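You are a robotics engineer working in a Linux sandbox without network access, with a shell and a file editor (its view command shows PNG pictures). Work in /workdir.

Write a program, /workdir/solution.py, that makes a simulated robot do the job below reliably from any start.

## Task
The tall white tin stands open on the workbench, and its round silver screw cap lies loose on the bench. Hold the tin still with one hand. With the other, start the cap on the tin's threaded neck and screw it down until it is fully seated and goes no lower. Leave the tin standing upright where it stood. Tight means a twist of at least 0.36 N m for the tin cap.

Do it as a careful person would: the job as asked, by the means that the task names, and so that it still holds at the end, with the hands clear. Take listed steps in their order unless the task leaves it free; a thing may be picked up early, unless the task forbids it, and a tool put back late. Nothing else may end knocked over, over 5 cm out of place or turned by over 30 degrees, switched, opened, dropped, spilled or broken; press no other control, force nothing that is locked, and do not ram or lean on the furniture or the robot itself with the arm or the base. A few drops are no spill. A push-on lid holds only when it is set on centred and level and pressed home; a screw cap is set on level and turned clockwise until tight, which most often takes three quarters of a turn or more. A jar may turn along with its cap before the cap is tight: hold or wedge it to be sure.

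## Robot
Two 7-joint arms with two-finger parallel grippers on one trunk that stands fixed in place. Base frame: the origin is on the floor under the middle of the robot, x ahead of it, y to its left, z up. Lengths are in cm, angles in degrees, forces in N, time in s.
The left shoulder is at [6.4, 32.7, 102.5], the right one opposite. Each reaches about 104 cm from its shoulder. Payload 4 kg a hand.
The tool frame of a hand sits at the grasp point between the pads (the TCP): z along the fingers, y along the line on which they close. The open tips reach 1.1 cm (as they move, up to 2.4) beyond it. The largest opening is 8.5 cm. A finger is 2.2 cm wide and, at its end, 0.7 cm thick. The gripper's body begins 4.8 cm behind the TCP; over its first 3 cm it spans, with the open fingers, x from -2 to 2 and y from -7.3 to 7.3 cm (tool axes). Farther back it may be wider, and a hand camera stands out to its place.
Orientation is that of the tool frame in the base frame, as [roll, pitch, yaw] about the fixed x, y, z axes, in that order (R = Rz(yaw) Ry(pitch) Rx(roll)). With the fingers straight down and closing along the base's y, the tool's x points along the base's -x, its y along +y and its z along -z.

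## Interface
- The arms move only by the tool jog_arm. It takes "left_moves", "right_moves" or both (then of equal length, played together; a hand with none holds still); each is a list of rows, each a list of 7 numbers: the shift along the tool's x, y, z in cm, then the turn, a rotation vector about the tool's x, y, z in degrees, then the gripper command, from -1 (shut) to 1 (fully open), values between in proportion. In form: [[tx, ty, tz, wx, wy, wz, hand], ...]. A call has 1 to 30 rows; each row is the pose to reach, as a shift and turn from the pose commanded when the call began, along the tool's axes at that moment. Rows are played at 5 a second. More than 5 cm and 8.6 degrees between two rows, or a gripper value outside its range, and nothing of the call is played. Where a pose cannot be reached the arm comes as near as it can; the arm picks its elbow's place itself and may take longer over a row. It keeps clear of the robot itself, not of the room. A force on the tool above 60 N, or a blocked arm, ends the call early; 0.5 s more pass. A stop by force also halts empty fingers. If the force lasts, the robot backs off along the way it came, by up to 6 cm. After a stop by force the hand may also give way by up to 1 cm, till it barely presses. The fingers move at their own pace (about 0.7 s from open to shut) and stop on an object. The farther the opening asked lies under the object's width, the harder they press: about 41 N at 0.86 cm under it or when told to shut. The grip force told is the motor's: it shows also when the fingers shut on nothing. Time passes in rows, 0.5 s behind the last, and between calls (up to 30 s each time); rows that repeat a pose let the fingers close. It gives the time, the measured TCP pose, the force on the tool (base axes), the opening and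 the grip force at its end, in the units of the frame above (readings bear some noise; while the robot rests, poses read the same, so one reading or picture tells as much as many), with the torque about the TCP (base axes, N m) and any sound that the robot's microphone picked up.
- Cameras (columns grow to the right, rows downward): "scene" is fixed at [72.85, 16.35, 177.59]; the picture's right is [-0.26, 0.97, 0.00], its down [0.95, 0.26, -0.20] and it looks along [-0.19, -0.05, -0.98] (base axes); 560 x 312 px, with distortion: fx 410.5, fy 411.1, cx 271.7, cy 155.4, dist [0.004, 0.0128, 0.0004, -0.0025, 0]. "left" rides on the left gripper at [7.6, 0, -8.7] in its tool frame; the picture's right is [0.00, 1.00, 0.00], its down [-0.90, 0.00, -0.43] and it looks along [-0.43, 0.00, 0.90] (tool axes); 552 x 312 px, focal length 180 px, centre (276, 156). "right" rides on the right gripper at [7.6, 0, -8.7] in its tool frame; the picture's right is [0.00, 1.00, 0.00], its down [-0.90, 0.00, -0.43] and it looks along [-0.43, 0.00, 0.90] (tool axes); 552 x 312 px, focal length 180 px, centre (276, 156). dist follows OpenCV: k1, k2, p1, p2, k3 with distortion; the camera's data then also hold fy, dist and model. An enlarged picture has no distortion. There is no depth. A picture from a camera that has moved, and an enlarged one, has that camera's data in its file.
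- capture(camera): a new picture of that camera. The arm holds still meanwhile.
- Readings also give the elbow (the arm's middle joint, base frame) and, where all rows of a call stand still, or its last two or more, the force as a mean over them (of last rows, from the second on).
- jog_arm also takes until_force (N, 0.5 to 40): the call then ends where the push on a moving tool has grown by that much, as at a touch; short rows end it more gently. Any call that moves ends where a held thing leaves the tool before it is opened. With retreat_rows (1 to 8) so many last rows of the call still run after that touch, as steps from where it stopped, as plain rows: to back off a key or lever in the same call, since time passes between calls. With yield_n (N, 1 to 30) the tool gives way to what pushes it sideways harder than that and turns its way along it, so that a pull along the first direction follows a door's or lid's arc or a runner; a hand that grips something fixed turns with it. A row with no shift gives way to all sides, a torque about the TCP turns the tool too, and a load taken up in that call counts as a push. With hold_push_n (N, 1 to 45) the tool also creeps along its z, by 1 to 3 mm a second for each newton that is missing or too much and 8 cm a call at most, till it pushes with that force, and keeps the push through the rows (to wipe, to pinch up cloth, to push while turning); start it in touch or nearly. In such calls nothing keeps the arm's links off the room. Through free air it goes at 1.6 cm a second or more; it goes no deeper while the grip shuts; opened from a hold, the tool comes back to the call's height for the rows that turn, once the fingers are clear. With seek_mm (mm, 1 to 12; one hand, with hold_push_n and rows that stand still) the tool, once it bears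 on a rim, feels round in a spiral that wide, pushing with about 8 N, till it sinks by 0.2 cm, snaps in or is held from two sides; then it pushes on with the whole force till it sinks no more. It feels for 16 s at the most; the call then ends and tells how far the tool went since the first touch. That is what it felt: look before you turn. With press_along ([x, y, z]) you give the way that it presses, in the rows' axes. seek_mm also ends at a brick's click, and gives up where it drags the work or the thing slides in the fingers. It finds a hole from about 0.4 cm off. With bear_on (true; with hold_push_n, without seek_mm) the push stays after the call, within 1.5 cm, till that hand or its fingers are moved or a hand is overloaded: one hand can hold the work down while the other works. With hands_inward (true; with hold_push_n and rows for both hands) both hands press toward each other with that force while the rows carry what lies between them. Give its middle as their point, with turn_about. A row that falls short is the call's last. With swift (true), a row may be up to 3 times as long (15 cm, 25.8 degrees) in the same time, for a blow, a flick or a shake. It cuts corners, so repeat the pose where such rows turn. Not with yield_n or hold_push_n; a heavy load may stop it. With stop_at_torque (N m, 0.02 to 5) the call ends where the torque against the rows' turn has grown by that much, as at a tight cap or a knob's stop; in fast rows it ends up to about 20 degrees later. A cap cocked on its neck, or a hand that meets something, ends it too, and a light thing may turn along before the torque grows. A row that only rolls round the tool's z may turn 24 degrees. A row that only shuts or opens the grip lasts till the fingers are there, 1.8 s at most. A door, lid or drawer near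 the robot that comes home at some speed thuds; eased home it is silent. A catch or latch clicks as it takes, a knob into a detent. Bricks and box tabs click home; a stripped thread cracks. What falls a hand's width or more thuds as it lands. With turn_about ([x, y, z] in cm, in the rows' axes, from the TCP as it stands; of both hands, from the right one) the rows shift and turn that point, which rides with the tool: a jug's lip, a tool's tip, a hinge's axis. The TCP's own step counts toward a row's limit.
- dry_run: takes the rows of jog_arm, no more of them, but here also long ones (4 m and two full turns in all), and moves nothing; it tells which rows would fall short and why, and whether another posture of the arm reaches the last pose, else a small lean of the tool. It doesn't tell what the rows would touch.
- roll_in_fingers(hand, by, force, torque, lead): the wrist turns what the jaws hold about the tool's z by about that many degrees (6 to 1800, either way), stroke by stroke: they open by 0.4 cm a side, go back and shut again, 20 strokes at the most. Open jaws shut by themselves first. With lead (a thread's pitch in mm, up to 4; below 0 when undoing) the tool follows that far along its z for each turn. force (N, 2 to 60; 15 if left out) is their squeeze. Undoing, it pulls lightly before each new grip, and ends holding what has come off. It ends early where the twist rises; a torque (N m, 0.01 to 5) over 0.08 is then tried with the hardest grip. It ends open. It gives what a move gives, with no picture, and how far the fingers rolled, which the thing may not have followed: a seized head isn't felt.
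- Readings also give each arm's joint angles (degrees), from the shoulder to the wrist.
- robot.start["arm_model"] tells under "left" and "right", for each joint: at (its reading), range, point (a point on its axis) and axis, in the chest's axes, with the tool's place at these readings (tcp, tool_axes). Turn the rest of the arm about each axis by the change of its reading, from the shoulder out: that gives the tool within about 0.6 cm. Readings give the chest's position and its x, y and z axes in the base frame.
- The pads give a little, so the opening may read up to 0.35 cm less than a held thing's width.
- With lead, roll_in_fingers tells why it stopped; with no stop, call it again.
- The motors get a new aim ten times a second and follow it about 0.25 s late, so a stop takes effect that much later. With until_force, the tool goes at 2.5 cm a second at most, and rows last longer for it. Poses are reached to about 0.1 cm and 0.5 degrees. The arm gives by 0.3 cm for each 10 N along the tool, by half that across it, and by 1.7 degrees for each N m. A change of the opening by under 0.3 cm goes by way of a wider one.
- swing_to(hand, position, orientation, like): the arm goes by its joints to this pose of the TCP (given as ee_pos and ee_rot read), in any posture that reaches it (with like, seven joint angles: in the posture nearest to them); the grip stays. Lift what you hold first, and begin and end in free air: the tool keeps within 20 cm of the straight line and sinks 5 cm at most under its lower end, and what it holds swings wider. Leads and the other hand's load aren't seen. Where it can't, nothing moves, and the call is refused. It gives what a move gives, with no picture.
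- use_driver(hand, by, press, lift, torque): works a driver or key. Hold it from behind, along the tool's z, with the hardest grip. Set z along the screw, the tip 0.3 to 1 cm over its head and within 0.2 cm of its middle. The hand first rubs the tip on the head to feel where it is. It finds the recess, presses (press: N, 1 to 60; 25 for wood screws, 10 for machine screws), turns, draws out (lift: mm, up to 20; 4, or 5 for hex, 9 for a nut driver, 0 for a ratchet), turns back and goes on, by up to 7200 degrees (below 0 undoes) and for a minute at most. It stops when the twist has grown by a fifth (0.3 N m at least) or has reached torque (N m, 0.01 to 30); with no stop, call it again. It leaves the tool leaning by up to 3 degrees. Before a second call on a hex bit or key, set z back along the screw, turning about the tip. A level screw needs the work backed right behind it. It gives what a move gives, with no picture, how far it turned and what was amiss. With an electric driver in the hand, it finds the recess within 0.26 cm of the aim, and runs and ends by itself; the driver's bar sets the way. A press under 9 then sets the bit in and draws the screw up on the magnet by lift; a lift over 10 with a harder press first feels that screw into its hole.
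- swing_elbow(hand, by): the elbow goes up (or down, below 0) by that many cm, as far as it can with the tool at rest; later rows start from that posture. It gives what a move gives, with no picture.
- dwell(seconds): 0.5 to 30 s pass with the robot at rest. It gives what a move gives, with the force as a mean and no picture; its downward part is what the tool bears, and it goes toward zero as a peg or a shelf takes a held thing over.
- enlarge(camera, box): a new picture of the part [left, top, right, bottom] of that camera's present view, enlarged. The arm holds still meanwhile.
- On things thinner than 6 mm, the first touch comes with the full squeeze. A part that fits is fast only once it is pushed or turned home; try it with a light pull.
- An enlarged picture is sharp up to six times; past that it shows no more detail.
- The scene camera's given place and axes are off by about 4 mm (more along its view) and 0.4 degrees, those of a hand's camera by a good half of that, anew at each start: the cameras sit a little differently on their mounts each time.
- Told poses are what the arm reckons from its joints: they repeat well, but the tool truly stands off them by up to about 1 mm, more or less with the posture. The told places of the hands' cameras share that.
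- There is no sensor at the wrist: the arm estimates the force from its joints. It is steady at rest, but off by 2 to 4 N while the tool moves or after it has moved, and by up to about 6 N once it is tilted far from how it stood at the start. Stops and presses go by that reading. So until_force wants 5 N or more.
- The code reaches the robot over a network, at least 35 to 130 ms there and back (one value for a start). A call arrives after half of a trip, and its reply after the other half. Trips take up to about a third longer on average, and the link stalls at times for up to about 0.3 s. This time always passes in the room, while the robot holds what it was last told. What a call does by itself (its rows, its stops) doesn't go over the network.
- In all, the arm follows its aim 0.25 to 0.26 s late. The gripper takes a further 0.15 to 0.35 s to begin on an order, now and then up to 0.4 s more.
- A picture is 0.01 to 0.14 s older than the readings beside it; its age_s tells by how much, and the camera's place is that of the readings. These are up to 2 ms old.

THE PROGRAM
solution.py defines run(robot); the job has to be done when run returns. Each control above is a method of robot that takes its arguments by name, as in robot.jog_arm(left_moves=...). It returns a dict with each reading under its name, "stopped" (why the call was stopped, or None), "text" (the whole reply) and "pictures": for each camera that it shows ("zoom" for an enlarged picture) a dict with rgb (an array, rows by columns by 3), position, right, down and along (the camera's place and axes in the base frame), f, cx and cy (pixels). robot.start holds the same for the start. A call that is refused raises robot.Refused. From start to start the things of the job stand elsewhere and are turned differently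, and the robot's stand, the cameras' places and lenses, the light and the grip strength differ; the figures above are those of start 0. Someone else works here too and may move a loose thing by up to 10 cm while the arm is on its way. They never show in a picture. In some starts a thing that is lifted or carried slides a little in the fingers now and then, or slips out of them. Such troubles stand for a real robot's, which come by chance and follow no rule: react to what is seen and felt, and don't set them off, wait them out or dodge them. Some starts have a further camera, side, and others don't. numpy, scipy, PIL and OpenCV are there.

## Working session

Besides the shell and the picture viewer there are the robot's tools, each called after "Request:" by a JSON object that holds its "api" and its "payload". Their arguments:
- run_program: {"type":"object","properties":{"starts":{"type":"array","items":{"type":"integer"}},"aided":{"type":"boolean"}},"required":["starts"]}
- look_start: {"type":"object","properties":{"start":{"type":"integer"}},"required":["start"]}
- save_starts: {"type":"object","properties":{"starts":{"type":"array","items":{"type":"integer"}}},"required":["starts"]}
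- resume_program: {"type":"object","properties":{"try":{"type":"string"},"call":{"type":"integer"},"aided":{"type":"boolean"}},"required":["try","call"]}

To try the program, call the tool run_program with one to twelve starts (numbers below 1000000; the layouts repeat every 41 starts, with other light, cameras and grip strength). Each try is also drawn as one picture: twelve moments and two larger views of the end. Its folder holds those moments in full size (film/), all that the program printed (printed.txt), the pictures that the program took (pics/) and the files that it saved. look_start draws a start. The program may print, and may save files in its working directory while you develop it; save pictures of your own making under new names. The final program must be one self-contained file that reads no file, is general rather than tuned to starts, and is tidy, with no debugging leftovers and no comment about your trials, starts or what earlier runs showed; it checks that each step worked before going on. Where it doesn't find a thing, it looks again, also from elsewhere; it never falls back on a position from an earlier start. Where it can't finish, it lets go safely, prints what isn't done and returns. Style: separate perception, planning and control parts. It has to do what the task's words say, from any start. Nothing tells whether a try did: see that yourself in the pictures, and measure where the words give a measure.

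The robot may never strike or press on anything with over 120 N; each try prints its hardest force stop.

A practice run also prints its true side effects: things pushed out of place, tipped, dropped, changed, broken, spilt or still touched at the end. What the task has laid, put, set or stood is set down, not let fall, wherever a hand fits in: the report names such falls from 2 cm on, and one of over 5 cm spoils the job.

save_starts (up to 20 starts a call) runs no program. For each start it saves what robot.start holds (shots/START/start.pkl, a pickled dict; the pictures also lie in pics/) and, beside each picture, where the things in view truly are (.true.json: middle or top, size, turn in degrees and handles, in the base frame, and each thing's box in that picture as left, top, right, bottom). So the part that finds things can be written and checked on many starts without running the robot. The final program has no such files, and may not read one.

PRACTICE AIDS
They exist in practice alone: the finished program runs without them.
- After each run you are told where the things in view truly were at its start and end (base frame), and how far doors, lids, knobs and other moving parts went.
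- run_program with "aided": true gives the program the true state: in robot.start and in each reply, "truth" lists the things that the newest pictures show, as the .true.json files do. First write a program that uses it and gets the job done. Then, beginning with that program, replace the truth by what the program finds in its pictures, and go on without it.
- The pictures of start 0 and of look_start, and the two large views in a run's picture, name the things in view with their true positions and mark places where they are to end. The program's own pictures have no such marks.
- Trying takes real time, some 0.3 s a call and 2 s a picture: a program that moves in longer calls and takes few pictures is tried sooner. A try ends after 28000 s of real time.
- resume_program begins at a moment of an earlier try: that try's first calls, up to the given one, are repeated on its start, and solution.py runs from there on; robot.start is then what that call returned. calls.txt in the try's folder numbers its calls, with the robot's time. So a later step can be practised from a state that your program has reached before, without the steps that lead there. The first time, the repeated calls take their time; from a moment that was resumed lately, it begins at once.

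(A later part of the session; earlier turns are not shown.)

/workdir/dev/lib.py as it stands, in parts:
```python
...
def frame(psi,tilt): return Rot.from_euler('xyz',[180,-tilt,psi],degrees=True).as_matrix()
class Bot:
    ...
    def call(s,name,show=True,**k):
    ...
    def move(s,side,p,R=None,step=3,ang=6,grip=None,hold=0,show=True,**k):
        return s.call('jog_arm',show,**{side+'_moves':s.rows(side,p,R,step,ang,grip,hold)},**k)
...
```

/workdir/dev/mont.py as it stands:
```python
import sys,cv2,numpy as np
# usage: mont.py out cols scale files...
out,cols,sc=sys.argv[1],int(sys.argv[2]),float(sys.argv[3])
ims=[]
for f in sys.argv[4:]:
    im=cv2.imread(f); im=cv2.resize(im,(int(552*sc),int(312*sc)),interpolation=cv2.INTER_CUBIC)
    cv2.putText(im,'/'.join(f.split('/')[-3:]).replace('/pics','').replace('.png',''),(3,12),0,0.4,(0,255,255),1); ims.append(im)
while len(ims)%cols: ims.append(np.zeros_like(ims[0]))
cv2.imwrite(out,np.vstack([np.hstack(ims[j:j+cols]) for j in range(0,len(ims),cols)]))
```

```bash
cd /workdir; cat runs/007_start0/printed.txt | cut -c1-240 | head -32;  python3 dev/mont.py dev/t.png 4 0.7 $(ls runs/007_start0/pics/*zoom.png | tail -11)
```

```text
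trial 0 0 0
   R [70.79, 12.48, 95.98] [-179.8, -39.9, 69.8] F [0.2, 1.6, -1.5] M [-0.17, 0.18, 0.02] w 3.96 [([71.0, 13.1, 86.1], -45.0, 0), ([71.0, 13.1, 94.1], 0.0, 0)] stopped in row 12 (right hand): the force on the tool change
   depth 0.89
   R [70.83, 12.49, 96.19] [180.0, -40.1, 70.3] F [-1.3, 0.7, 0.3] M [-0.01, 0.12, -0.04] w 3.96 [([71.0, 13.1, 86.1], -45.0, 0), ([71.0, 13.1, 94.3], 0.0, 0)] 
   R [70.75, 12.54, 97.66] [-180.0, -40.1, 69.8] F [-1.1, 0.6, 0.0] M [0.02, 0.08, -0.28] w 3.96 [([71.0, 13.1, 86.1], -45.0, 0), ([71.0, 13.2, 95.8], 0.0, 0)] 
trial 0.15 0 0
   R [70.91, 12.69, 96.85] [180.0, -39.9, 70.1] F [0.0, 0.7, 1.8] M [0.04, 0.32, 0.06] w 3.96 [([71.0, 13.1, 86.1], -45.0, 0), ([71.1, 13.3, 94.9], 0.0, 0)] stopped in row 12 (right hand): the force on the tool change
   depth 0.02
   R [70.92, 12.69, 96.85] [180.0, -39.9, 70.1] F [-0.1, 0.1, 1.3] M [0.14, 0.31, 0.08] w 3.96 [([71.0, 13.1, 86.1], -45.0, 0), ([71.1, 13.3, 94.9], 0.0, 0)] 
   R [70.87, 12.68, 97.63] [180.0, -39.9, 70.1] F [-2.2, 1.5, 0.2] M [-0.01, 0.02, -0.2] w 3.96 [([71.0, 13.1, 86.1], -45.0, 0), ([71.1, 13.3, 95.7], 0.0, 0)] 
trial 0.25 0 0
   R [70.9, 12.7, 96.85] [179.9, -40.1, 70.2] F [-0.9, 1.1, 1.9] M [-0.05, 0.18, -0.01] w 3.96 [([71.0, 13.1, 86.1], -45.0, 0), ([71.1, 13.3, 95.0], 0.0, 0)] stopped in row 13 (right hand): the force on the tool change
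   depth 0.02
   R [70.91, 12.71, 96.86] [179.8, -40.1, 70.2] F [-0.8, 1.0, 1.2] M [0.0, 0.17, -0.01] w 3.96 [([71.0, 13.1, 86.1], -45.0, 0), ([71.1, 13.3, 95.0], 0.0, 0)] 
   R [70.9, 12.69, 97.61] [-179.6, -39.8, 69.9] F [-0.1, 1.3, 1.4] M [-0.08, 0.31, 0.02] w 3.96 [([71.0, 13.1, 86.1], -45.0, 0), ([71.1, 13.3, 95.7], 0.0, 0)] 
trial 0.35 0 0
   R [70.98, 12.83, 96.86] [179.8, -40.2, 69.7] F [-1.5, 0.5, 1.7] M [0.03, 0.18, 0.07] w 3.96 [([71.0, 13.1, 86.1], -44.0, 0), ([71.2, 13.4, 95.0], 0.0, 0)] stopped in row 11 (right hand): the force on the tool change
   depth 0.01
   R [70.91, 12.88, 96.86] [179.8, -40.2, 70.2] F [-0.7, 0.9, 1.0] M [0.02, 0.25, 0.08] w 3.96 [([71.0, 13.1, 86.1], -44.0, 0), ([71.1, 13.5, 95.0], 0.0, 0)] 
   R [70.96, 12.84, 97.65] [-179.7, -39.9, 69.9] F [-0.8, 1.7, 0.1] M [-0.14, 0.26, -0.07] w 3.96 [([71.0, 13.1, 86.1], -44.0, 0), ([71.1, 13.5, 95.7], 0.0, 0)] 
trial 0.5 0 0
   R [71.05, 12.99, 96.85] [179.9, -39.8, 70.1] F [-0.2, 0.7, 0.4] M [-0.01, 0.18, 0.07] w 3.96 [([71.0, 13.1, 86.1], -44.0, 0), ([71.3, 13.6, 94.9], 0.0, 0)] stopped in row 12 (right hand): the force on the tool change
   depth 0.02
   R [71.03, 13.0, 96.85] [179.9, -39.8, 70.1] F [-0.7, 0.8, 0.8] M [-0.08, 0.16, 0.1] w 3.96 [([71.0, 13.1, 86.1], -44.0, 0), ([71.2, 13.6, 94.9], 0.0, 0)] 
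   R [70.99, 12.98, 97.65] [179.9, -39.8, 70.1] F [-0.9, -0.3, 0.3] M [0.03, 0.15, -0.04] w 3.96 [([71.0, 13.1, 86.1], -44.0, 0), ([71.2, 13.6, 95.7], 0.0, 0)] 
trial 0 0.25 0
   R [70.59, 12.59, 96.84] [179.8, -40.5, 70.1] F [-1.2, 1.1, 2.2] M [-0.08, 0.14, 0.06] w 3.96 [([71.0, 13.1, 86.1], -44.0, 0), ([70.8, 13.2, 94.9], 0.0, 0)] stopped in row 13 (right hand): the force on the tool change
   depth 0.03
   R [70.63, 12.55, 96.85] [179.9, -40.1, 70.0] F [-2.8, 1.7, 0.3] M [0.03, -0.13, -0.11] w 3.96 [([71.0, 13.1, 86.1], -44.0, 0), ([70.8, 13.2, 94.9], 0.0, 0)] 
   R [70.55, 12.68, 97.65] [179.9, -40.1, 70.0] F [-2.3, 0.8, 0.5] M [0.06, 0.0, -0.19] w 3.96 [([71.0, 13.1, 86.1], -44.0, 0), ([70.7, 13.3, 95.7], 0.0, 0)] 
trial 0 -0.35 0
   R [71.13, 12.37, 96.86] [-179.9, -40.1, 69.9] F [-1.2, 0.8, 2.5] M [-0.09, 0.22, -0.01] w 3.96 [([71.0, 13.1, 86.1], -44.0, 0), ([71.3, 13.0, 94.9], 0.0, 0)] stopped in row 12 (right hand): the force on the tool change
```

```bash
cd /workdir; ls runs dev; cat dev/lib.py | tail -45
```

```text
dev:
e1.py
e2.py
e3.py
e4.py
e5.py
k1.py
kin.py
lib.py
mont.py
ov.py
ov0.png
ov1.png
ov2.png
ov3.png
t.png

runs:
003_start0
004_start0
005_start0
006_start0
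007_start0
            R=R@rot(s.ax[i],q[i]-s.at[i]); t=P[i]-R@s.pts[i]
        return R@s.tcp+t, R@s.R0, P, A
    def ik(s,p,R,q):
        q=np.array(q,float)
        for it in range(80):
            p0,R0,P,A=s.fk(q)
            e=np.r_[(p-p0)/30,Rot.from_matrix(R@R0.T).as_rotvec()]
            if np.linalg.norm(e)<1e-4: return q
            J=np.vstack([np.cross(A,p0-P).T/30,A.T])
            dq=J.T@np.linalg.solve(J@J.T+0.003*np.eye(6),e)
            dq*=min(1,0.4/np.abs(dq).max())
            q=np.clip(q+dq,s.lim[:,0],s.lim[:,1])
        return None
def frame(psi,tilt): return Rot.from_euler('xyz',[180,-tilt,psi],degrees=True).as_matrix()
class Bot:
    def __init__(s,robot):
        s.r=robot; s.last=dict(robot.start); s.grip={'left':1.0,'right':1.0}; s.n=0
    def call(s,name,show=True,**k):
        r=getattr(s.r,name)(**k)
        s.last.update({a:b for a,b in r.items() if a!='pictures'})
        s.n+=1
        if show:
            side=k.get('hand') or ('left' if 'left_moves' in k else 'right')
            std=('left_','right_','chest','clock','text','truth','pictures')
            print(s.n,name,{a:b for a,b in k.items() if 'moves' not in a and a not in('like','position')},'t',r.get('clock'),{a:b for a,b in r.items() if not a.startswith(std) and b is not None and 'joints allow' not in a})
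            if side+'_ee_pos' in r:
                for sd in (['left','right'] if show=='both' else [side]):
                    print('    ',sd,r[sd+'_ee_pos'],r[sd+'_ee_rot'],'F',r[sd+'_wrist_force'],'M',r[sd+'_moment'],'w',r[sd+'_grip_width'],r[sd+'_grip_force'])
                extra=[l for l in r['text'].split('\n') if not l.startswith(std) and 'joints allow' not in l]
                if extra: print('     TEXT',extra)
        return r
    def pose(s,side):
        return np.array(s.last[side+'_ee_pos']),Rot.from_euler('xyz',s.last[side+'_ee_rot'],degrees=True).as_matrix()
    def rows(s,side,p,R,step=3,ang=6,grip=None,hold=0):
        p0,R0=s.pose(side)
        if R is None: R=R0
        if grip is not None: s.grip[side]=grip
        d=R0.T@(np.array(p)-p0); w=Rot.from_matrix(R0.T@R).as_rotvec(degrees=True)
        n=int(max(1,np.ceil(np.linalg.norm(d)/step),np.ceil(np.linalg.norm(w)/ang)))
        rows=[[*(d*k/n),*(w*k/n),s.grip[side]] for k in range(1,n+1)]
        return [[float(x) for x in r] for r in rows+[rows[-1]]*hold]
    def move(s,side,p,R=None,step=3,ang=6,grip=None,hold=0,show=True,**k):
        return s.call('jog_arm',show,**{side+'_moves':s.rows(side,p,R,step,ang,grip,hold)},**k)
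    def save(s,name,r):
        pickle.dump({k:v for k,v in r.items()},open(name+'.pkl','wb'))
```

View /workdir/dev/t.png

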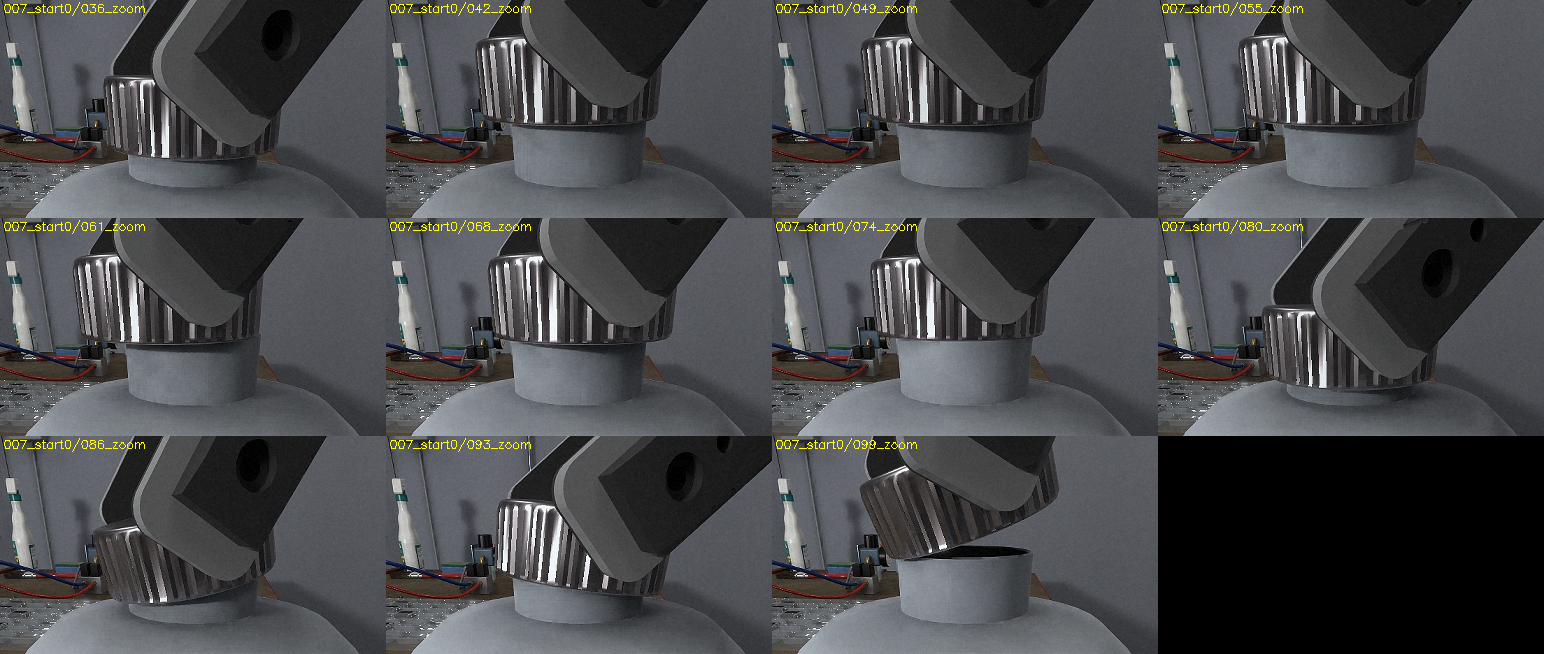

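```bash
cd /workdir; cat > dev/e6.py <<'E'
def tr(r):
    t=[t for t in r.get('truth',[]) if 'release' in t['name']]
    return [(x['centre'],x['yaw'],x['tilt']) for x in t]
def brief(r):
    print('   L',r['left_ee_pos'],'F',r['left_wrist_force'],'w',r['left_grip_width'],tr(r),(r['stopped'] or '')[:60])
def run(robot):
    b=Bot(robot)
    b.call('dwell',seconds=1,show=False)
    RL=frame(-40,90)
    r=b.call('capture',camera='left',show=False)
    for dy in [0.1,-0.1,0.2,-0.2,0.3,0.45]:
        tin=np.array(tr(r)[0][0]); tin[2]=87.5
        print('trial',dy)
        g=tin+dy*RL[:,1]
        r=b.move('left',g-3.5*RL[:,2],RL,step=0.3,hold=5,show=False); brief(r)
        r=b.move('left',g,RL,step=0.2,hold=3,show=False); brief(r)
        r=b.call('jog_arm',left_moves=[[0,0,0,0,0,0,-1]]*4,show=False); brief(r)
        r=b.call('jog_arm',left_moves=[[0,0,0,0,0,0,1]]*4,show=False); brief(r)
        r=b.move('left',g-3.5*RL[:,2],RL,step=0.3,hold=5,show=False); brief(r)
E
cat dev/lib.py dev/e6.py > solution.py
```

```text
(no output)
```

Request:
{"api": "resume_program", "payload": {"try": "004_start0", "call": 5, "aided": true}}

```text
start 0: the program ran to its end; ended at 110 s after 32 calls; force stops 0; side effects: none; picture: runs/008_start0/film.png
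truly, at the start (base frame, cm): mould release tin middle [71.1, 13.1, 86.1], turned -45.0 degrees
truly, at the end (base frame, cm): mould release tin middle [72.1, 11.7, 86.1], turned -59.0 degrees; tin cap middle [82.0, 1.4, 78.7], turned -45.0 degrees; batch card middle [100.4, 10.6, 78.0], turned -42.0 degrees; raw component middle [97.7, 46.3, 78.7], turned -38.0 degrees; raw component middle [101.3, 42.6, 78.7], turned -44.0 degrees; good bin middle [70.7, 58.0, 81.0], turned -43.0 degrees; raw component middle [105.0, 39.0, 78.7], turned -38.0 degrees
 13.1, 86.1], -45.0, 0)] 
   L [71.08, 13.0, 87.48] F [2.5, -1.8, 1.8] w 8.16 [([71.1, 13.1, 86.1], -45.0, 0)] 
   L [71.08, 12.98, 87.5] F [2.1, -1.7, 1.5] w 8.52 [([71.1, 13.1, 86.1], -45.0, 0)] 
   L [68.35, 15.28, 87.44] F [3.6, -1.2, 0.7] w 8.52 [([71.1, 13.1, 86.1], -45.0, 0)] 
trial -0.1
   L [68.45, 15.42, 87.53] F [3.0, -1.5, 1.1] w 8.52 [([71.1, 13.1, 86.1], -45.0, 0)] 
   L [71.14, 13.18, 87.5] F [1.2, 0.2, 0.9] w 8.52 [([71.1, 13.1, 86.1], -45.0, 0)] 
   L [71.15, 13.16, 87.51] F [0.5, -0.3, 0.8] w 8.08 [([71.3, 13.1, 86.1], -44.0, 0)] 
   L [71.18, 13.2, 87.52] F [1.7, -0.9, 0.3] w 8.52 [([71.3, 13.1, 86.1], -44.0, 0)] 
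   L [68.48, 15.38, 87.46] F [4.4, -1.6, 1.8] w 8.52 [([71.3, 13.1, 86.1], -44.0, 0)] 
trial 0.2
   L [68.44, 15.24, 87.55] F [4.0, -1.3, 0.6] w 8.52 [([71.3, 13.1, 86.1], -44.0, 0)] 
   L [71.2, 12.93, 87.49] F [1.7, -1.1, 0.4] w 8.52 [([71.3, 13.1, 86.1], -44.0, 0)] 
   L [71.22, 12.98, 87.5] F [1.8, -0.4, 0.8] w 8.12 [([71.2, 13.0, 86.1], -44.0, 0)] 
   L [71.22, 12.97, 87.5] F [2.4, -1.0, 0.2] w 8.52 [([71.2, 13.0, 86.1], -44.0, 0)] 
   L [68.53, 15.16, 87.47] F [3.6, -2.4, 1.2] w 8.52 [([71.2, 13.0, 86.1], -44.0, 0)] 
trial -0.2
   L [68.56, 15.38, 87.46] F [3.7, -2.3, 1.0] w 8.52 [([71.2, 13.0, 86.1], -44.0, 0)] 
   L [71.38, 13.15, 87.51] F [2.2, -1.9, -1.1] w 8.52 [([71.3, 13.0, 86.1], -43.0, 0)] 
   L [71.36, 13.15, 87.5] F [2.6, -3.0, -0.8] w 8.0 [([71.5, 13.1, 86.1], -42.0, 0)] 
   L [71.36, 13.16, 87.5] F [2.5, -1.8, -0.8] w 8.52 [([71.5, 13.1, 86.1], -42.0, 0)] 
   L [68.67, 15.47, 87.45] F [2.7, -2.0, 1.5] w 8.52 [([71.5, 13.1, 86.1], -42.0, 0)] 
trial 0.3
   L [68.63, 15.08, 87.58] F [1.6, -0.9, 1.5] w 8.52 [([71.5, 13.1, 86.1], -42.0, 0)] 
   L [71.28, 12.86, 87.56] F [2.2, -0.6, 1.2] w 8.52 [([71.7, 12.7, 86.1], -47.0, 0)] 
   L [71.29, 12.9, 87.56] F [2.5, -1.6, 4.2] w 8.2 [([71.7, 12.6, 86.1], -48.0, 0)] 
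   L [71.25, 12.86, 87.49] F [4.1, -1.7, 1.2] w 8.52 [([71.7, 12.6, 86.1], -48.0, 0)] 
   L [68.68, 15.09, 87.5] F [5.5, -1.7, 0.6] w 8.52 [([71.7, 12.6, 86.1], -48.0, 0)] 
trial 0.45
   L [68.77, 14.51, 87.5] F [3.4, -1.6, 0.6] w 8.52 [([71.7, 12.6, 86.1], -48.0, 0)] 
   L [71.33, 12.3, 87.51] F [1.5, 0.4, 0.6] w 8.52 [([72.1, 11.8, 86.1], -58.0, 0)] 
   L [71.33, 12.31, 87.51] F [1.6, -2.1, 0.4] w 8.4 [([72.1, 11.8, 86.1], -59.0, 0)] 
   L [71.33, 12.31, 87.51] F [1.7, -2.3, 0.6] w 8.52 [([72.1, 11.7, 86.1], -59.0, 0)] 
   L [68.77, 14.46, 87.5] F [4.0, -3.4, -0.1] w 8.52 [([72.1, 11.7, 86.1], -59.0, 0)]
```

```bash
cd /workdir; cat runs/008_start0/printed.txt | cut -c1-200 | head -14
```

```text
trial 0.1
   L [68.33, 15.27, 87.56] F [2.9, -1.3, 0.9] w 8.52 [([71.1, 13.1, 86.1], -45.0, 0)] 
   L [71.08, 12.98, 87.47] F [0.9, -1.4, 0.9] w 8.52 [([71.1, 13.1, 86.1], -45.0, 0)] 
   L [71.08, 13.0, 87.48] F [2.5, -1.8, 1.8] w 8.16 [([71.1, 13.1, 86.1], -45.0, 0)] 
   L [71.08, 12.98, 87.5] F [2.1, -1.7, 1.5] w 8.52 [([71.1, 13.1, 86.1], -45.0, 0)] 
   L [68.35, 15.28, 87.44] F [3.6, -1.2, 0.7] w 8.52 [([71.1, 13.1, 86.1], -45.0, 0)] 
trial -0.1
   L [68.45, 15.42, 87.53] F [3.0, -1.5, 1.1] w 8.52 [([71.1, 13.1, 86.1], -45.0, 0)] 
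   L [71.14, 13.18, 87.5] F [1.2, 0.2, 0.9] w 8.52 [([71.1, 13.1, 86.1], -45.0, 0)] 
   L [71.15, 13.16, 87.51] F [0.5, -0.3, 0.8] w 8.08 [([71.3, 13.1, 86.1], -44.0, 0)] 
   L [71.18, 13.2, 87.52] F [1.7, -0.9, 0.3] w 8.52 [([71.3, 13.1, 86.1], -44.0, 0)] 
   L [68.48, 15.38, 87.46] F [4.4, -1.6, 1.8] w 8.52 [([71.3, 13.1, 86.1], -44.0, 0)] 
trial 0.2
   L [68.44, 15.24, 87.55] F [4.0, -1.3, 0.6] w 8.52 [([71.3, 13.1, 86.1], -44.0, 0)] 
```

```bash
cd /workdir; mkdir -p src; cat > src/a_head.py <<'E'
"""Screw the loose cap onto the tall tin.

One hand grips the tin's body from the side.  The other, leaning so that it
reaches far, picks up the cap, sets it on the neck and turns it about the
neck's axis, stroke by stroke, until it is seated and tight.

Lengths are in cm, angles in degrees, forces in N and torques in N m.
"""
from dataclasses import dataclass

import cv2
import numpy as np
from scipy.ndimage import gaussian_filter1d, map_coordinates
from scipy.spatial.transform import Rotation

# The things of the job
TIN_RADIUS = 4.2
TIN_HEIGHT = 16.2
MOUTH_RADIUS = 1.5
NECK_RADIUS = 1.56
NECK_HEIGHT = 1.4
BODY_DROP = 2.9          # from the rim down to the straight part of the body
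CAP_RADIUS = 2.0
CAP_HEIGHT = 1.5
START_DEPTH = 0.9        # the cap's lower edge under the rim: resting on the thread
SEATED_DEPTH = 1.2       # ... and screwed home
TIGHT = 0.36

# The gripper
MAX_OPENING = 8.5
PAD_HALF_WIDTH = 1.1
CAMERA_IN_TOOL = np.array([7.6, 0.0, -8.7])

UP = np.array([0.0, 0.0, 1.0])


class Failure(Exception):
    """A step did not work; the message says what was seen."""


def heading(azimuth):
    """The level unit vector at this azimuth."""
    return np.array([np.cos(np.radians(azimuth)), np.sin(np.radians(azimuth)), 0.0])


def azimuth_of(vector):
    return float(np.degrees(np.arctan2(vector[1], vector[0])))


def at_height(point, z):
    return np.array([point[0], point[1], z])


def level_distance(a, b):
    return float(np.hypot(a[0] - b[0], a[1] - b[1]))


def wrapped(angle):
    return (angle + 180.0) % 360.0 - 180.0


@dataclass
class Pose:
    """A tool frame: its origin and, as columns, its axes."""
    point: np.ndarray
    axes: np.ndarray

    def shifted(self, shift):
        return Pose(self.point + shift, self.axes)

    def to_base(self, local):
        return self.point + np.asarray(local) @ self.axes.T

    def to_local(self, point):
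        return (np.asarray(point) - self.point) @ self.axes

    def turned(self, pivot, axis, angle):
        turn = Rotation.from_rotvec(np.asarray(axis) * angle, degrees=True).as_matrix()
        return Pose(pivot + turn @ (self.point - pivot), turn @ self.axes)

    def step_to(self, other):
        """Shift and rotation vector, in this frame, that lead to the other."""
        turn = Rotation.from_matrix(self.axes.T @ other.axes).as_rotvec(degrees=True)
        return self.to_local(other.point), turn

    def line_to(self, other, step, turn_step):
        """Evenly spaced poses up to the other, no farther apart than given."""
        shift, turn = self.step_to(other)
        count = int(np.ceil(max(np.linalg.norm(shift) / step, np.linalg.norm(turn) / turn_step, 1)))
        return [Pose(self.to_base(shift * part),
                     self.axes @ Rotation.from_rotvec(turn * part, degrees=True).as_matrix())
                for part in np.arange(1, count + 1) / count]


E
cat > src/b_percept.py <<'E'
# ============================================================== perception

class View:
    """A picture with its camera, to be sampled at points of the room."""

    def __init__(self, picture, shift=0.0):
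        rgb = cv2.GaussianBlur(picture["rgb"].astype(np.float32), (0, 0), 0.7) + 6.0
        self.light = np.log(rgb.mean(axis=2))
        self.warmth = np.log(rgb[..., 0] / rgb[..., 2])
        self.size = np.array(rgb.shape[1::-1])
        self.position = np.array(picture["position"], float) + shift
        self.axes = np.array([picture[name] for name in ("right", "down", "along")], float)
        self.focal = np.array([picture["f"], picture.get("fy", picture["f"])])
        self.centre = np.array([picture["cx"], picture["cy"]])
        self.distortion = picture.get("dist", np.zeros(5))

    def project(self, points):
        local = (np.asarray(points) - self.position) @ self.axes.T
        depth = np.maximum(local[..., 2], 1e-3)
        x, y = np.clip(local[..., 0] / depth, -3, 3), np.clip(local[..., 1] / depth, -3, 3)
        k1, k2, p1, p2, k3 = self.distortion
        r2 = x * x + y * y
        near = np.minimum(r2, 1.5)
        gain = 1 + near * (k1 + near * (k2 + near * k3))
        bent = np.stack([x * gain + 2 * p1 * x * y + p2 * (r2 + 2 * x * x),
                         y * gain + 2 * p2 * x * y + p1 * (r2 + 2 * y * y)], axis=-1)
        return bent * self.focal + self.centre

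    def shows(self, points):
        pixels = self.project(points)
        return np.all((pixels >= 0) & (pixels <= self.size), axis=-1)

    def sample(self, channel, points):
        pixels = self.project(points) - 0.5
        return map_coordinates(channel, [pixels[..., 1], pixels[..., 0]], order=1, mode="nearest")

    def along_ray(self, point, z):
        """Where the line of sight through the point is at the height z."""
        ray = point - self.position
        return self.position + ray * (z - self.position[2]) / ray[2]

    def box_around(self, point, radius):
        """The part of the picture to enlarge for a ball, or None if it is out of view."""
        if not self.shows(point):
            return None
        depth = (point - self.position) @ self.axes[2]
        half = min(max(radius * self.focal[0] / depth, self.size[1] / 12), self.size[1] / 2)
        half = half * self.size / self.size[1]
        middle = np.clip(self.project(point), half, self.size - half)
        return [int(round(value)) for value in (*(middle - half), *(middle + half))]


def ring_means(image, step, inner, outer, sectors=1):
    """For every pixel of a plan view, the means over the sectors of a ring round it."""
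    reach = int(np.ceil(outer / step))
    x, y = np.mgrid[-reach:reach + 1, -reach:reach + 1] * step
    ring = (np.hypot(x, y) >= inner) & (np.hypot(x, y) <= outer)
    sector = np.floor(np.arctan2(y, x) / (2 * np.pi) * sectors) % sectors
    kernels = [(ring & (sector == index)).astype(np.float32) for index in range(sectors)]
    return np.array([cv2.filter2D(image, -1, kernel / kernel.sum()) for kernel in kernels])


def level_grid(centre, reach, step):
    offsets = np.arange(-reach, reach + step / 2, step)
    x, y = np.meshgrid(offsets, offsets, indexing="ij")
    return centre + np.stack([x, y, np.zeros_like(x)], axis=-1)


def peaks(score, grid, least, count=3, apart=4.0):
    """The best separate maxima of a score map as (score, point)."""
    score, found = score.copy(), []
    while len(found) < count and score.max() > least:
        index = np.unravel_index(score.argmax(), score.shape)
        found.append((float(score[index]), grid[index]))
        score[np.linalg.norm(grid - grid[index], axis=-1) < apart] = -np.inf
    return found


def tin_candidates(view, centre, reach):
    """Places that look like a dark mouth in a round pale shoulder, best first."""
    step, found = 0.3, []
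    for rise in (-12.0, 0.0, 12.0):
        grid = level_grid(centre + rise * UP, reach, step)
        light, warmth = view.sample(view.light, grid), view.sample(view.warmth, grid)
        mouth = ring_means(light, step, 0.0, 1.1)[0]
        shoulder = ring_means(light, step, 2.1, 3.5, 8)
        around = ring_means(light, step, 5.0, 6.2, 8)
        tint = ring_means(warmth, step, 2.1, 3.5, 8)
        score = np.minimum(shoulder.min(axis=0) - mouth,
                           2 * np.sort(shoulder - around, axis=0)[2]) - 2 * np.ptp(tint, axis=0)
        found += peaks(np.where(view.shows(grid), score, -np.inf), grid, 0.2)
    return [point for _, point in sorted(found, key=lambda item: -item[0])]


def cap_candidates(view, centre, reach):
    """Places that look like a colourless disc on the brown bench, best first."""
    step = 0.25
    grid = level_grid(centre, reach, step)
    warmth = view.sample(view.warmth, grid)
    disc = ring_means(warmth, step, 0.0, 1.6, 4)
    around = np.sort(ring_means(warmth, step, 2.5, 3.3, 12), axis=0)
    score = around[2] - disc.max(axis=0)
    score = np.where(view.shows(grid) & (np.ptp(disc, axis=0) < 0.2), score, -np.inf)
    return [point for _, point in peaks(score, grid, 0.1)]


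@dataclass
class Circle:
    centre: np.ndarray
    radius: float
    share: float         # of the rays whose edge lies on the circle


def fit_circle(view, channel, centre, radius, spread, angles=None):
    """The level circle near the given one across which the channel rises outward."""
    angles = np.arange(0, 360, 4.0) if angles is None else angles
    rays = np.array([heading(angle) for angle in angles])
    pixel = np.linalg.norm(centre - view.position) / view.focal[0]
    tolerance = max(0.6 * pixel, 0.02 * radius)
    random = np.random.default_rng(0)
    for spread in (spread, min(spread, 0.15 * radius + 2 * pixel)):
        radii = radius + np.linspace(-spread, spread, int(4 * spread / pixel) + 9)
        profiles = view.sample(channel, centre + rays[:, None] * radii[:, None])
        rise = gaussian_filter1d(profiles, 2.0, axis=1, order=1, mode="nearest")
        edge = rays[:, :2] * radii[rise.argmax(axis=1)][:, None]
        system = np.column_stack([2 * edge, np.ones(len(edge))])
        squares = (edge ** 2).sum(axis=1)

        def through(chosen):
            solution = np.linalg.lstsq(system[chosen], squares[chosen], rcond=None)[0]
            size = np.sqrt(max(solution[2] + solution[:2] @ solution[:2], 1e-6))
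            miss = np.abs(np.linalg.norm(edge - solution[:2], axis=1) - size)
            return solution[:2], size, (miss < tolerance) & (abs(size - radius) <= spread)

        trials = (through(random.choice(len(edge), 3, replace=False))[2] for _ in range(120))
        on_circle = max(trials, key=np.sum)
        for _ in range(2):
            if on_circle.sum() < 6:
                return Circle(centre, radius, 0.0)
            offset, size, on_circle = through(on_circle)
        centre, radius = centre + np.append(offset, 0.0), size
    return Circle(centre, float(radius), float(on_circle.mean()))


def measure_mouth(view, guess):
    """The middle of the tin's rim, its height taken from its apparent size; or None."""
    circle = fit_circle(view, view.light, guess, MOUTH_RADIUS, 0.8)
    if circle.share < 0.6 or abs(circle.radius / MOUTH_RADIUS - 1) > 0.3:
        return None
    return view.position + (circle.centre - view.position) * MOUTH_RADIUS / circle.radius


E
cat > dev/t_scene.py <<'E'
import sys,pickle,json,time
exec(open('src/a_head.py').read()+open('src/b_percept.py').read())
np.set_printoptions(precision=2,suppress=True,linewidth=170)
for i in range(40):
    s=pickle.load(open(f'shots/{i}/start.pkl','rb'))
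    t=json.load(open(f'shots/{i}/pics/000_scene.true.json'))['things'][0]
    tin=np.array([*t['centre'][:2],94.2]); a=np.radians(t['yaw']+90)
    cap=tin+[-0.5*np.cos(a)+16*np.sin(a),-0.5*np.sin(a)-16*np.cos(a),-14.7]
    v=View(s['pictures']['scene']); t0=time.time()
    c=tin_candidates(v,np.array([60,0,94.]),70)
    m=measure_mouth(v,c[0]) if c else None
    cc=cap_candidates(v,at_height(tin,79.5),50)
    print(i,len(c),[round(level_distance(v.along_ray(p,94.2),tin),1) for p in c],None if m is None else m-tin,'cap',[round(level_distance(p,cap),1) for p in cc],'%.1fs'%(time.time()-t0))
E
python3 dev/t_scene.py
```

```text
0 3 [0.7, 0.4, 1.0] [-0.55  0.31 -7.21] cap [0.8, 61.9] 1.9s
1 3 [0.5, 0.5, 0.6] [-0.06 -0.55 -6.47] cap [0.7, 61.8] 1.4s
2 8 [0.3, 0.2, 55.4, 0.3, 54.7, 52.8, 52.8, 54.3] [ 0.11  1.42 -9.72] cap [0.3, 61.8, 60.1] 1.4s
3 7 [0.6, 0.4, 0.5, 54.2, 54.3, 52.2, 52.2] [  0.08   1.15 -12.02] cap [0.6, 38.5, 72.8] 1.4s
4 8 [0.4, 0.6, 0.4, 57.2, 56.8, 54.7, 54.9, 56.5] [ -0.39   1.18 -12.65] cap [0.5, 61.2] 1.4s
5 3 [0.3, 0.1, 0.3] [-0.99 -0.26 -7.91] cap [0.2] 1.3s
6 3 [0.4, 0.5, 0.2] [-0.5  -0.62 -8.44] cap [0.6, 59.8] 1.3s
7 3 [0.5, 0.4, 0.6] [-0.74  0.29 -6.36] cap [0.2, 61.8, 60.1] 1.3s
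8 3 [0.5, 0.5, 0.6] [ 0.12 -0.02 -9.25] cap [0.7] 1.3s
9 3 [1.6, 1.4, 1.5] [  0.08   0.76 -11.81] cap [1.8, 61.8] 1.2s
10 8 [0.8, 0.6, 56.0, 55.8, 0.6, 55.6, 54.1, 53.6] [ 0.68 -0.32 -9.67] cap [0.6] 1.3s
11 3 [0.4, 0.2, 0.3] [-0.99  1.42 -9.05] cap [0.5, 60.8] 1.2s
12 3 [1.6, 1.4, 1.3] [ -1.12  -1.6  -11.8 ] cap [1.4, 57.9, 63.0] 1.2s
13 8 [0.5, 0.3, 0.4, 56.3, 56.4, 54.6, 54.3, 55.8] [ 0.57  1.2  -7.3 ] cap [0.6, 40.2, 61.5] 1.2s
14 4 [0.6, 0.6, 0.5, 41.3] [  0.86  -1.9  -10.02] cap [0.9] 1.3s
15 3 [0.4, 0.5, 0.5] [-2.32 -0.87 -8.7 ] cap [0.4] 1.2s
16 3 [1.0, 0.8, 0.9] [ -1.23  -0.34 -17.02] cap [1.1, 61.8, 59.7] 1.2s
17 9 [0.2, 0.2, 0.2, 57.5, 57.8, 57.4, 55.6, 42.3, 42.0] [ -1.15   2.14 -12.58] cap [0.3, 61.8, 39.3] 1.2s
18 3 [0.6, 0.7, 0.5] [-0.62 -0.82 -7.45] cap [0.4, 59.4] 1.2s
19 8 [1.0, 1.0, 55.3, 55.1, 1.0, 52.9, 53.0, 54.7] [ 0.8  -0.1  -5.97] cap [1.0, 39.3, 61.8] 1.2s
20 3 [1.4, 1.1, 1.2] [ 1.1   0.47 -8.74] cap [1.6, 61.8, 59.6] 1.2s
21 8 [0.5, 0.6, 0.4, 56.1, 54.8, 54.3, 40.4, 56.0] [ -0.25   1.43 -11.85] cap [0.7, 60.4, 61.9] 1.4s
22 3 [0.6, 0.6, 0.6] [-0.63  0.05 -6.56] cap [0.6, 57.5, 61.8] 1.3s
23 7 [0.3, 0.4, 0.3, 55.8, 53.4, 55.6, 53.5] [ -0.67   2.53 -14.16] cap [0.5, 39.3, 61.1] 1.6s
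24 3 [0.1, 0.1, 0.2] [ 0.38 -0.16 -6.47] cap [0.1] 1.2s
25 3 [0.5, 0.6, 0.3] [  1.63   0.41 -10.25] cap [0.5] 1.3s
26 3 [0.5, 0.4, 0.5] [ 0.04  0.4  -5.4 ] cap [0.7] 1.4s
27 3 [0.6, 0.6, 0.6] [  0.2    1.25 -15.52] cap [0.7, 61.9] 1.3s
28 3 [0.8, 1.0, 1.1] [ 0.52 -0.51 -9.29] cap [0.7] 1.4s
29 4 [1.1, 1.0, 0.9, 37.1] [ -0.35   0.13 -10.5 ] cap [0.9, 7.0] 1.4s
30 7 [0.4, 0.4, 0.5, 35.9, 51.9, 39.6, 40.0] [-0.95  0.89 -9.1 ] cap [0.3, 61.9, 60.6] 1.4s
31 8 [0.5, 0.6, 0.5, 57.8, 57.9, 42.0, 55.7, 37.8] [ -0.39   1.74 -15.96] cap [0.8, 61.9] 1.5s
32 4 [0.4, 0.4, 0.3, 42.8] [-1.63  0.94 -9.68] cap [0.5, 60.4] 1.4s
33 3 [0.5, 0.2, 0.1] [  1.21  -0.11 -11.68] cap [0.3, 61.8, 59.8] 1.5s
34 9 [0.3, 0.2, 55.7, 56.0, 0.2, 52.2, 52.2, 55.2, 52.4] [  1.52   0.62 -14.22] cap [0.5, 38.9, 61.8] 1.4s
35 3 [0.2, 0.3, 0.1] [-0.5  -0.15 -6.52] cap [0.1, 59.2] 1.3s
36 6 [0.4, 0.5, 0.5, 56.2, 55.9, 56.4] [  1.52   0.19 -15.86] cap [0.5, 61.8] 1.2s
37 3 [0.6, 0.5, 0.6] [ -0.59   0.25 -10.93] cap [0.1, 59.5, 62.0] 1.2s
38 3 [0.1, 0.2, 0.2] [ 0.04 -0.48 -7.95] cap [0.3] 1.1s
39 7 [0.6, 0.7, 0.7, 52.5, 52.6, 38.6, 38.2] [-0.11  0.57 -8.02] cap [0.5, 38.6, 61.9] 1.2s
```

```bash
cd /workdir; cat > dev/util.py <<'E'
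import json,cv2,numpy as np
def load(p):
    d=json.load(open(p.replace('.png','.json'))); d['rgb']=cv2.imread(p)[:,:,::-1].copy(); return d
E
cat > dev/t_prof.py <<'E'
import sys; sys.path.insert(0,'dev')
from util import *
exec(open('src/a_head.py').read()+open('src/b_percept.py').read())
pic=load('runs/003_start0/pics/008_zoom.png'); v=View(pic)
tin=np.array([71.08,13.1,94.2])
im=cv2.resize(pic['rgb'][:,:,::-1],None,fx=3,fy=3,interpolation=cv2.INTER_CUBIC)
dz=0.0
for r,z in [(1.56,0),(1.5,0),(1.56,-1.4),(2.5,-1.55),(3.45,-1.85),(4.2,-2.8)]:
    pts=np.array([tin+r*heading(a)+[0,0,z+dz] for a in range(0,360,3)])
    for p in v.project(pts)*3: cv2.circle(im,(int(p[0]),int(p[1])),1,(0,0,255),-1)
a=im[540:936,380:1330]
pic=load('runs/004_start0/pics/009_left.png'); v=View(pic)
im=cv2.resize(pic['rgb'][:,:,::-1],None,fx=4,fy=4,interpolation=cv2.INTER_CUBIC)
P=Pose(np.array([68.44,15.26,87.45]),Rotation.from_euler('xyz',[161.5,-89.6,-21.7],degrees=True).as_matrix())
for s in (-1,1):
    pts=P.to_base(np.array([[1.1,s*4.26,z] for z in np.linspace(-2.6,1.1,12)]))
    for p in v.project(pts)*4: cv2.circle(im,(int(p[0]),int(p[1])),1,(0,0,255),-1)
for r,z in [(1.56,0),(1.56,-1.4),(4.2,-2.8)]:
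    pts=np.array([tin+r*heading(a)+[0,0,z+dz] for a in range(0,360,6)])
    for p in v.project(pts)*4: cv2.circle(im,(int(p[0]),int(p[1])),1,(0,0,255),-1)
b=im[280:1080,630:1580]
cv2.imwrite('dev/t.png',np.vstack([a,b]))
E
python3 dev/t_prof.py
```

```text
(no output)
```

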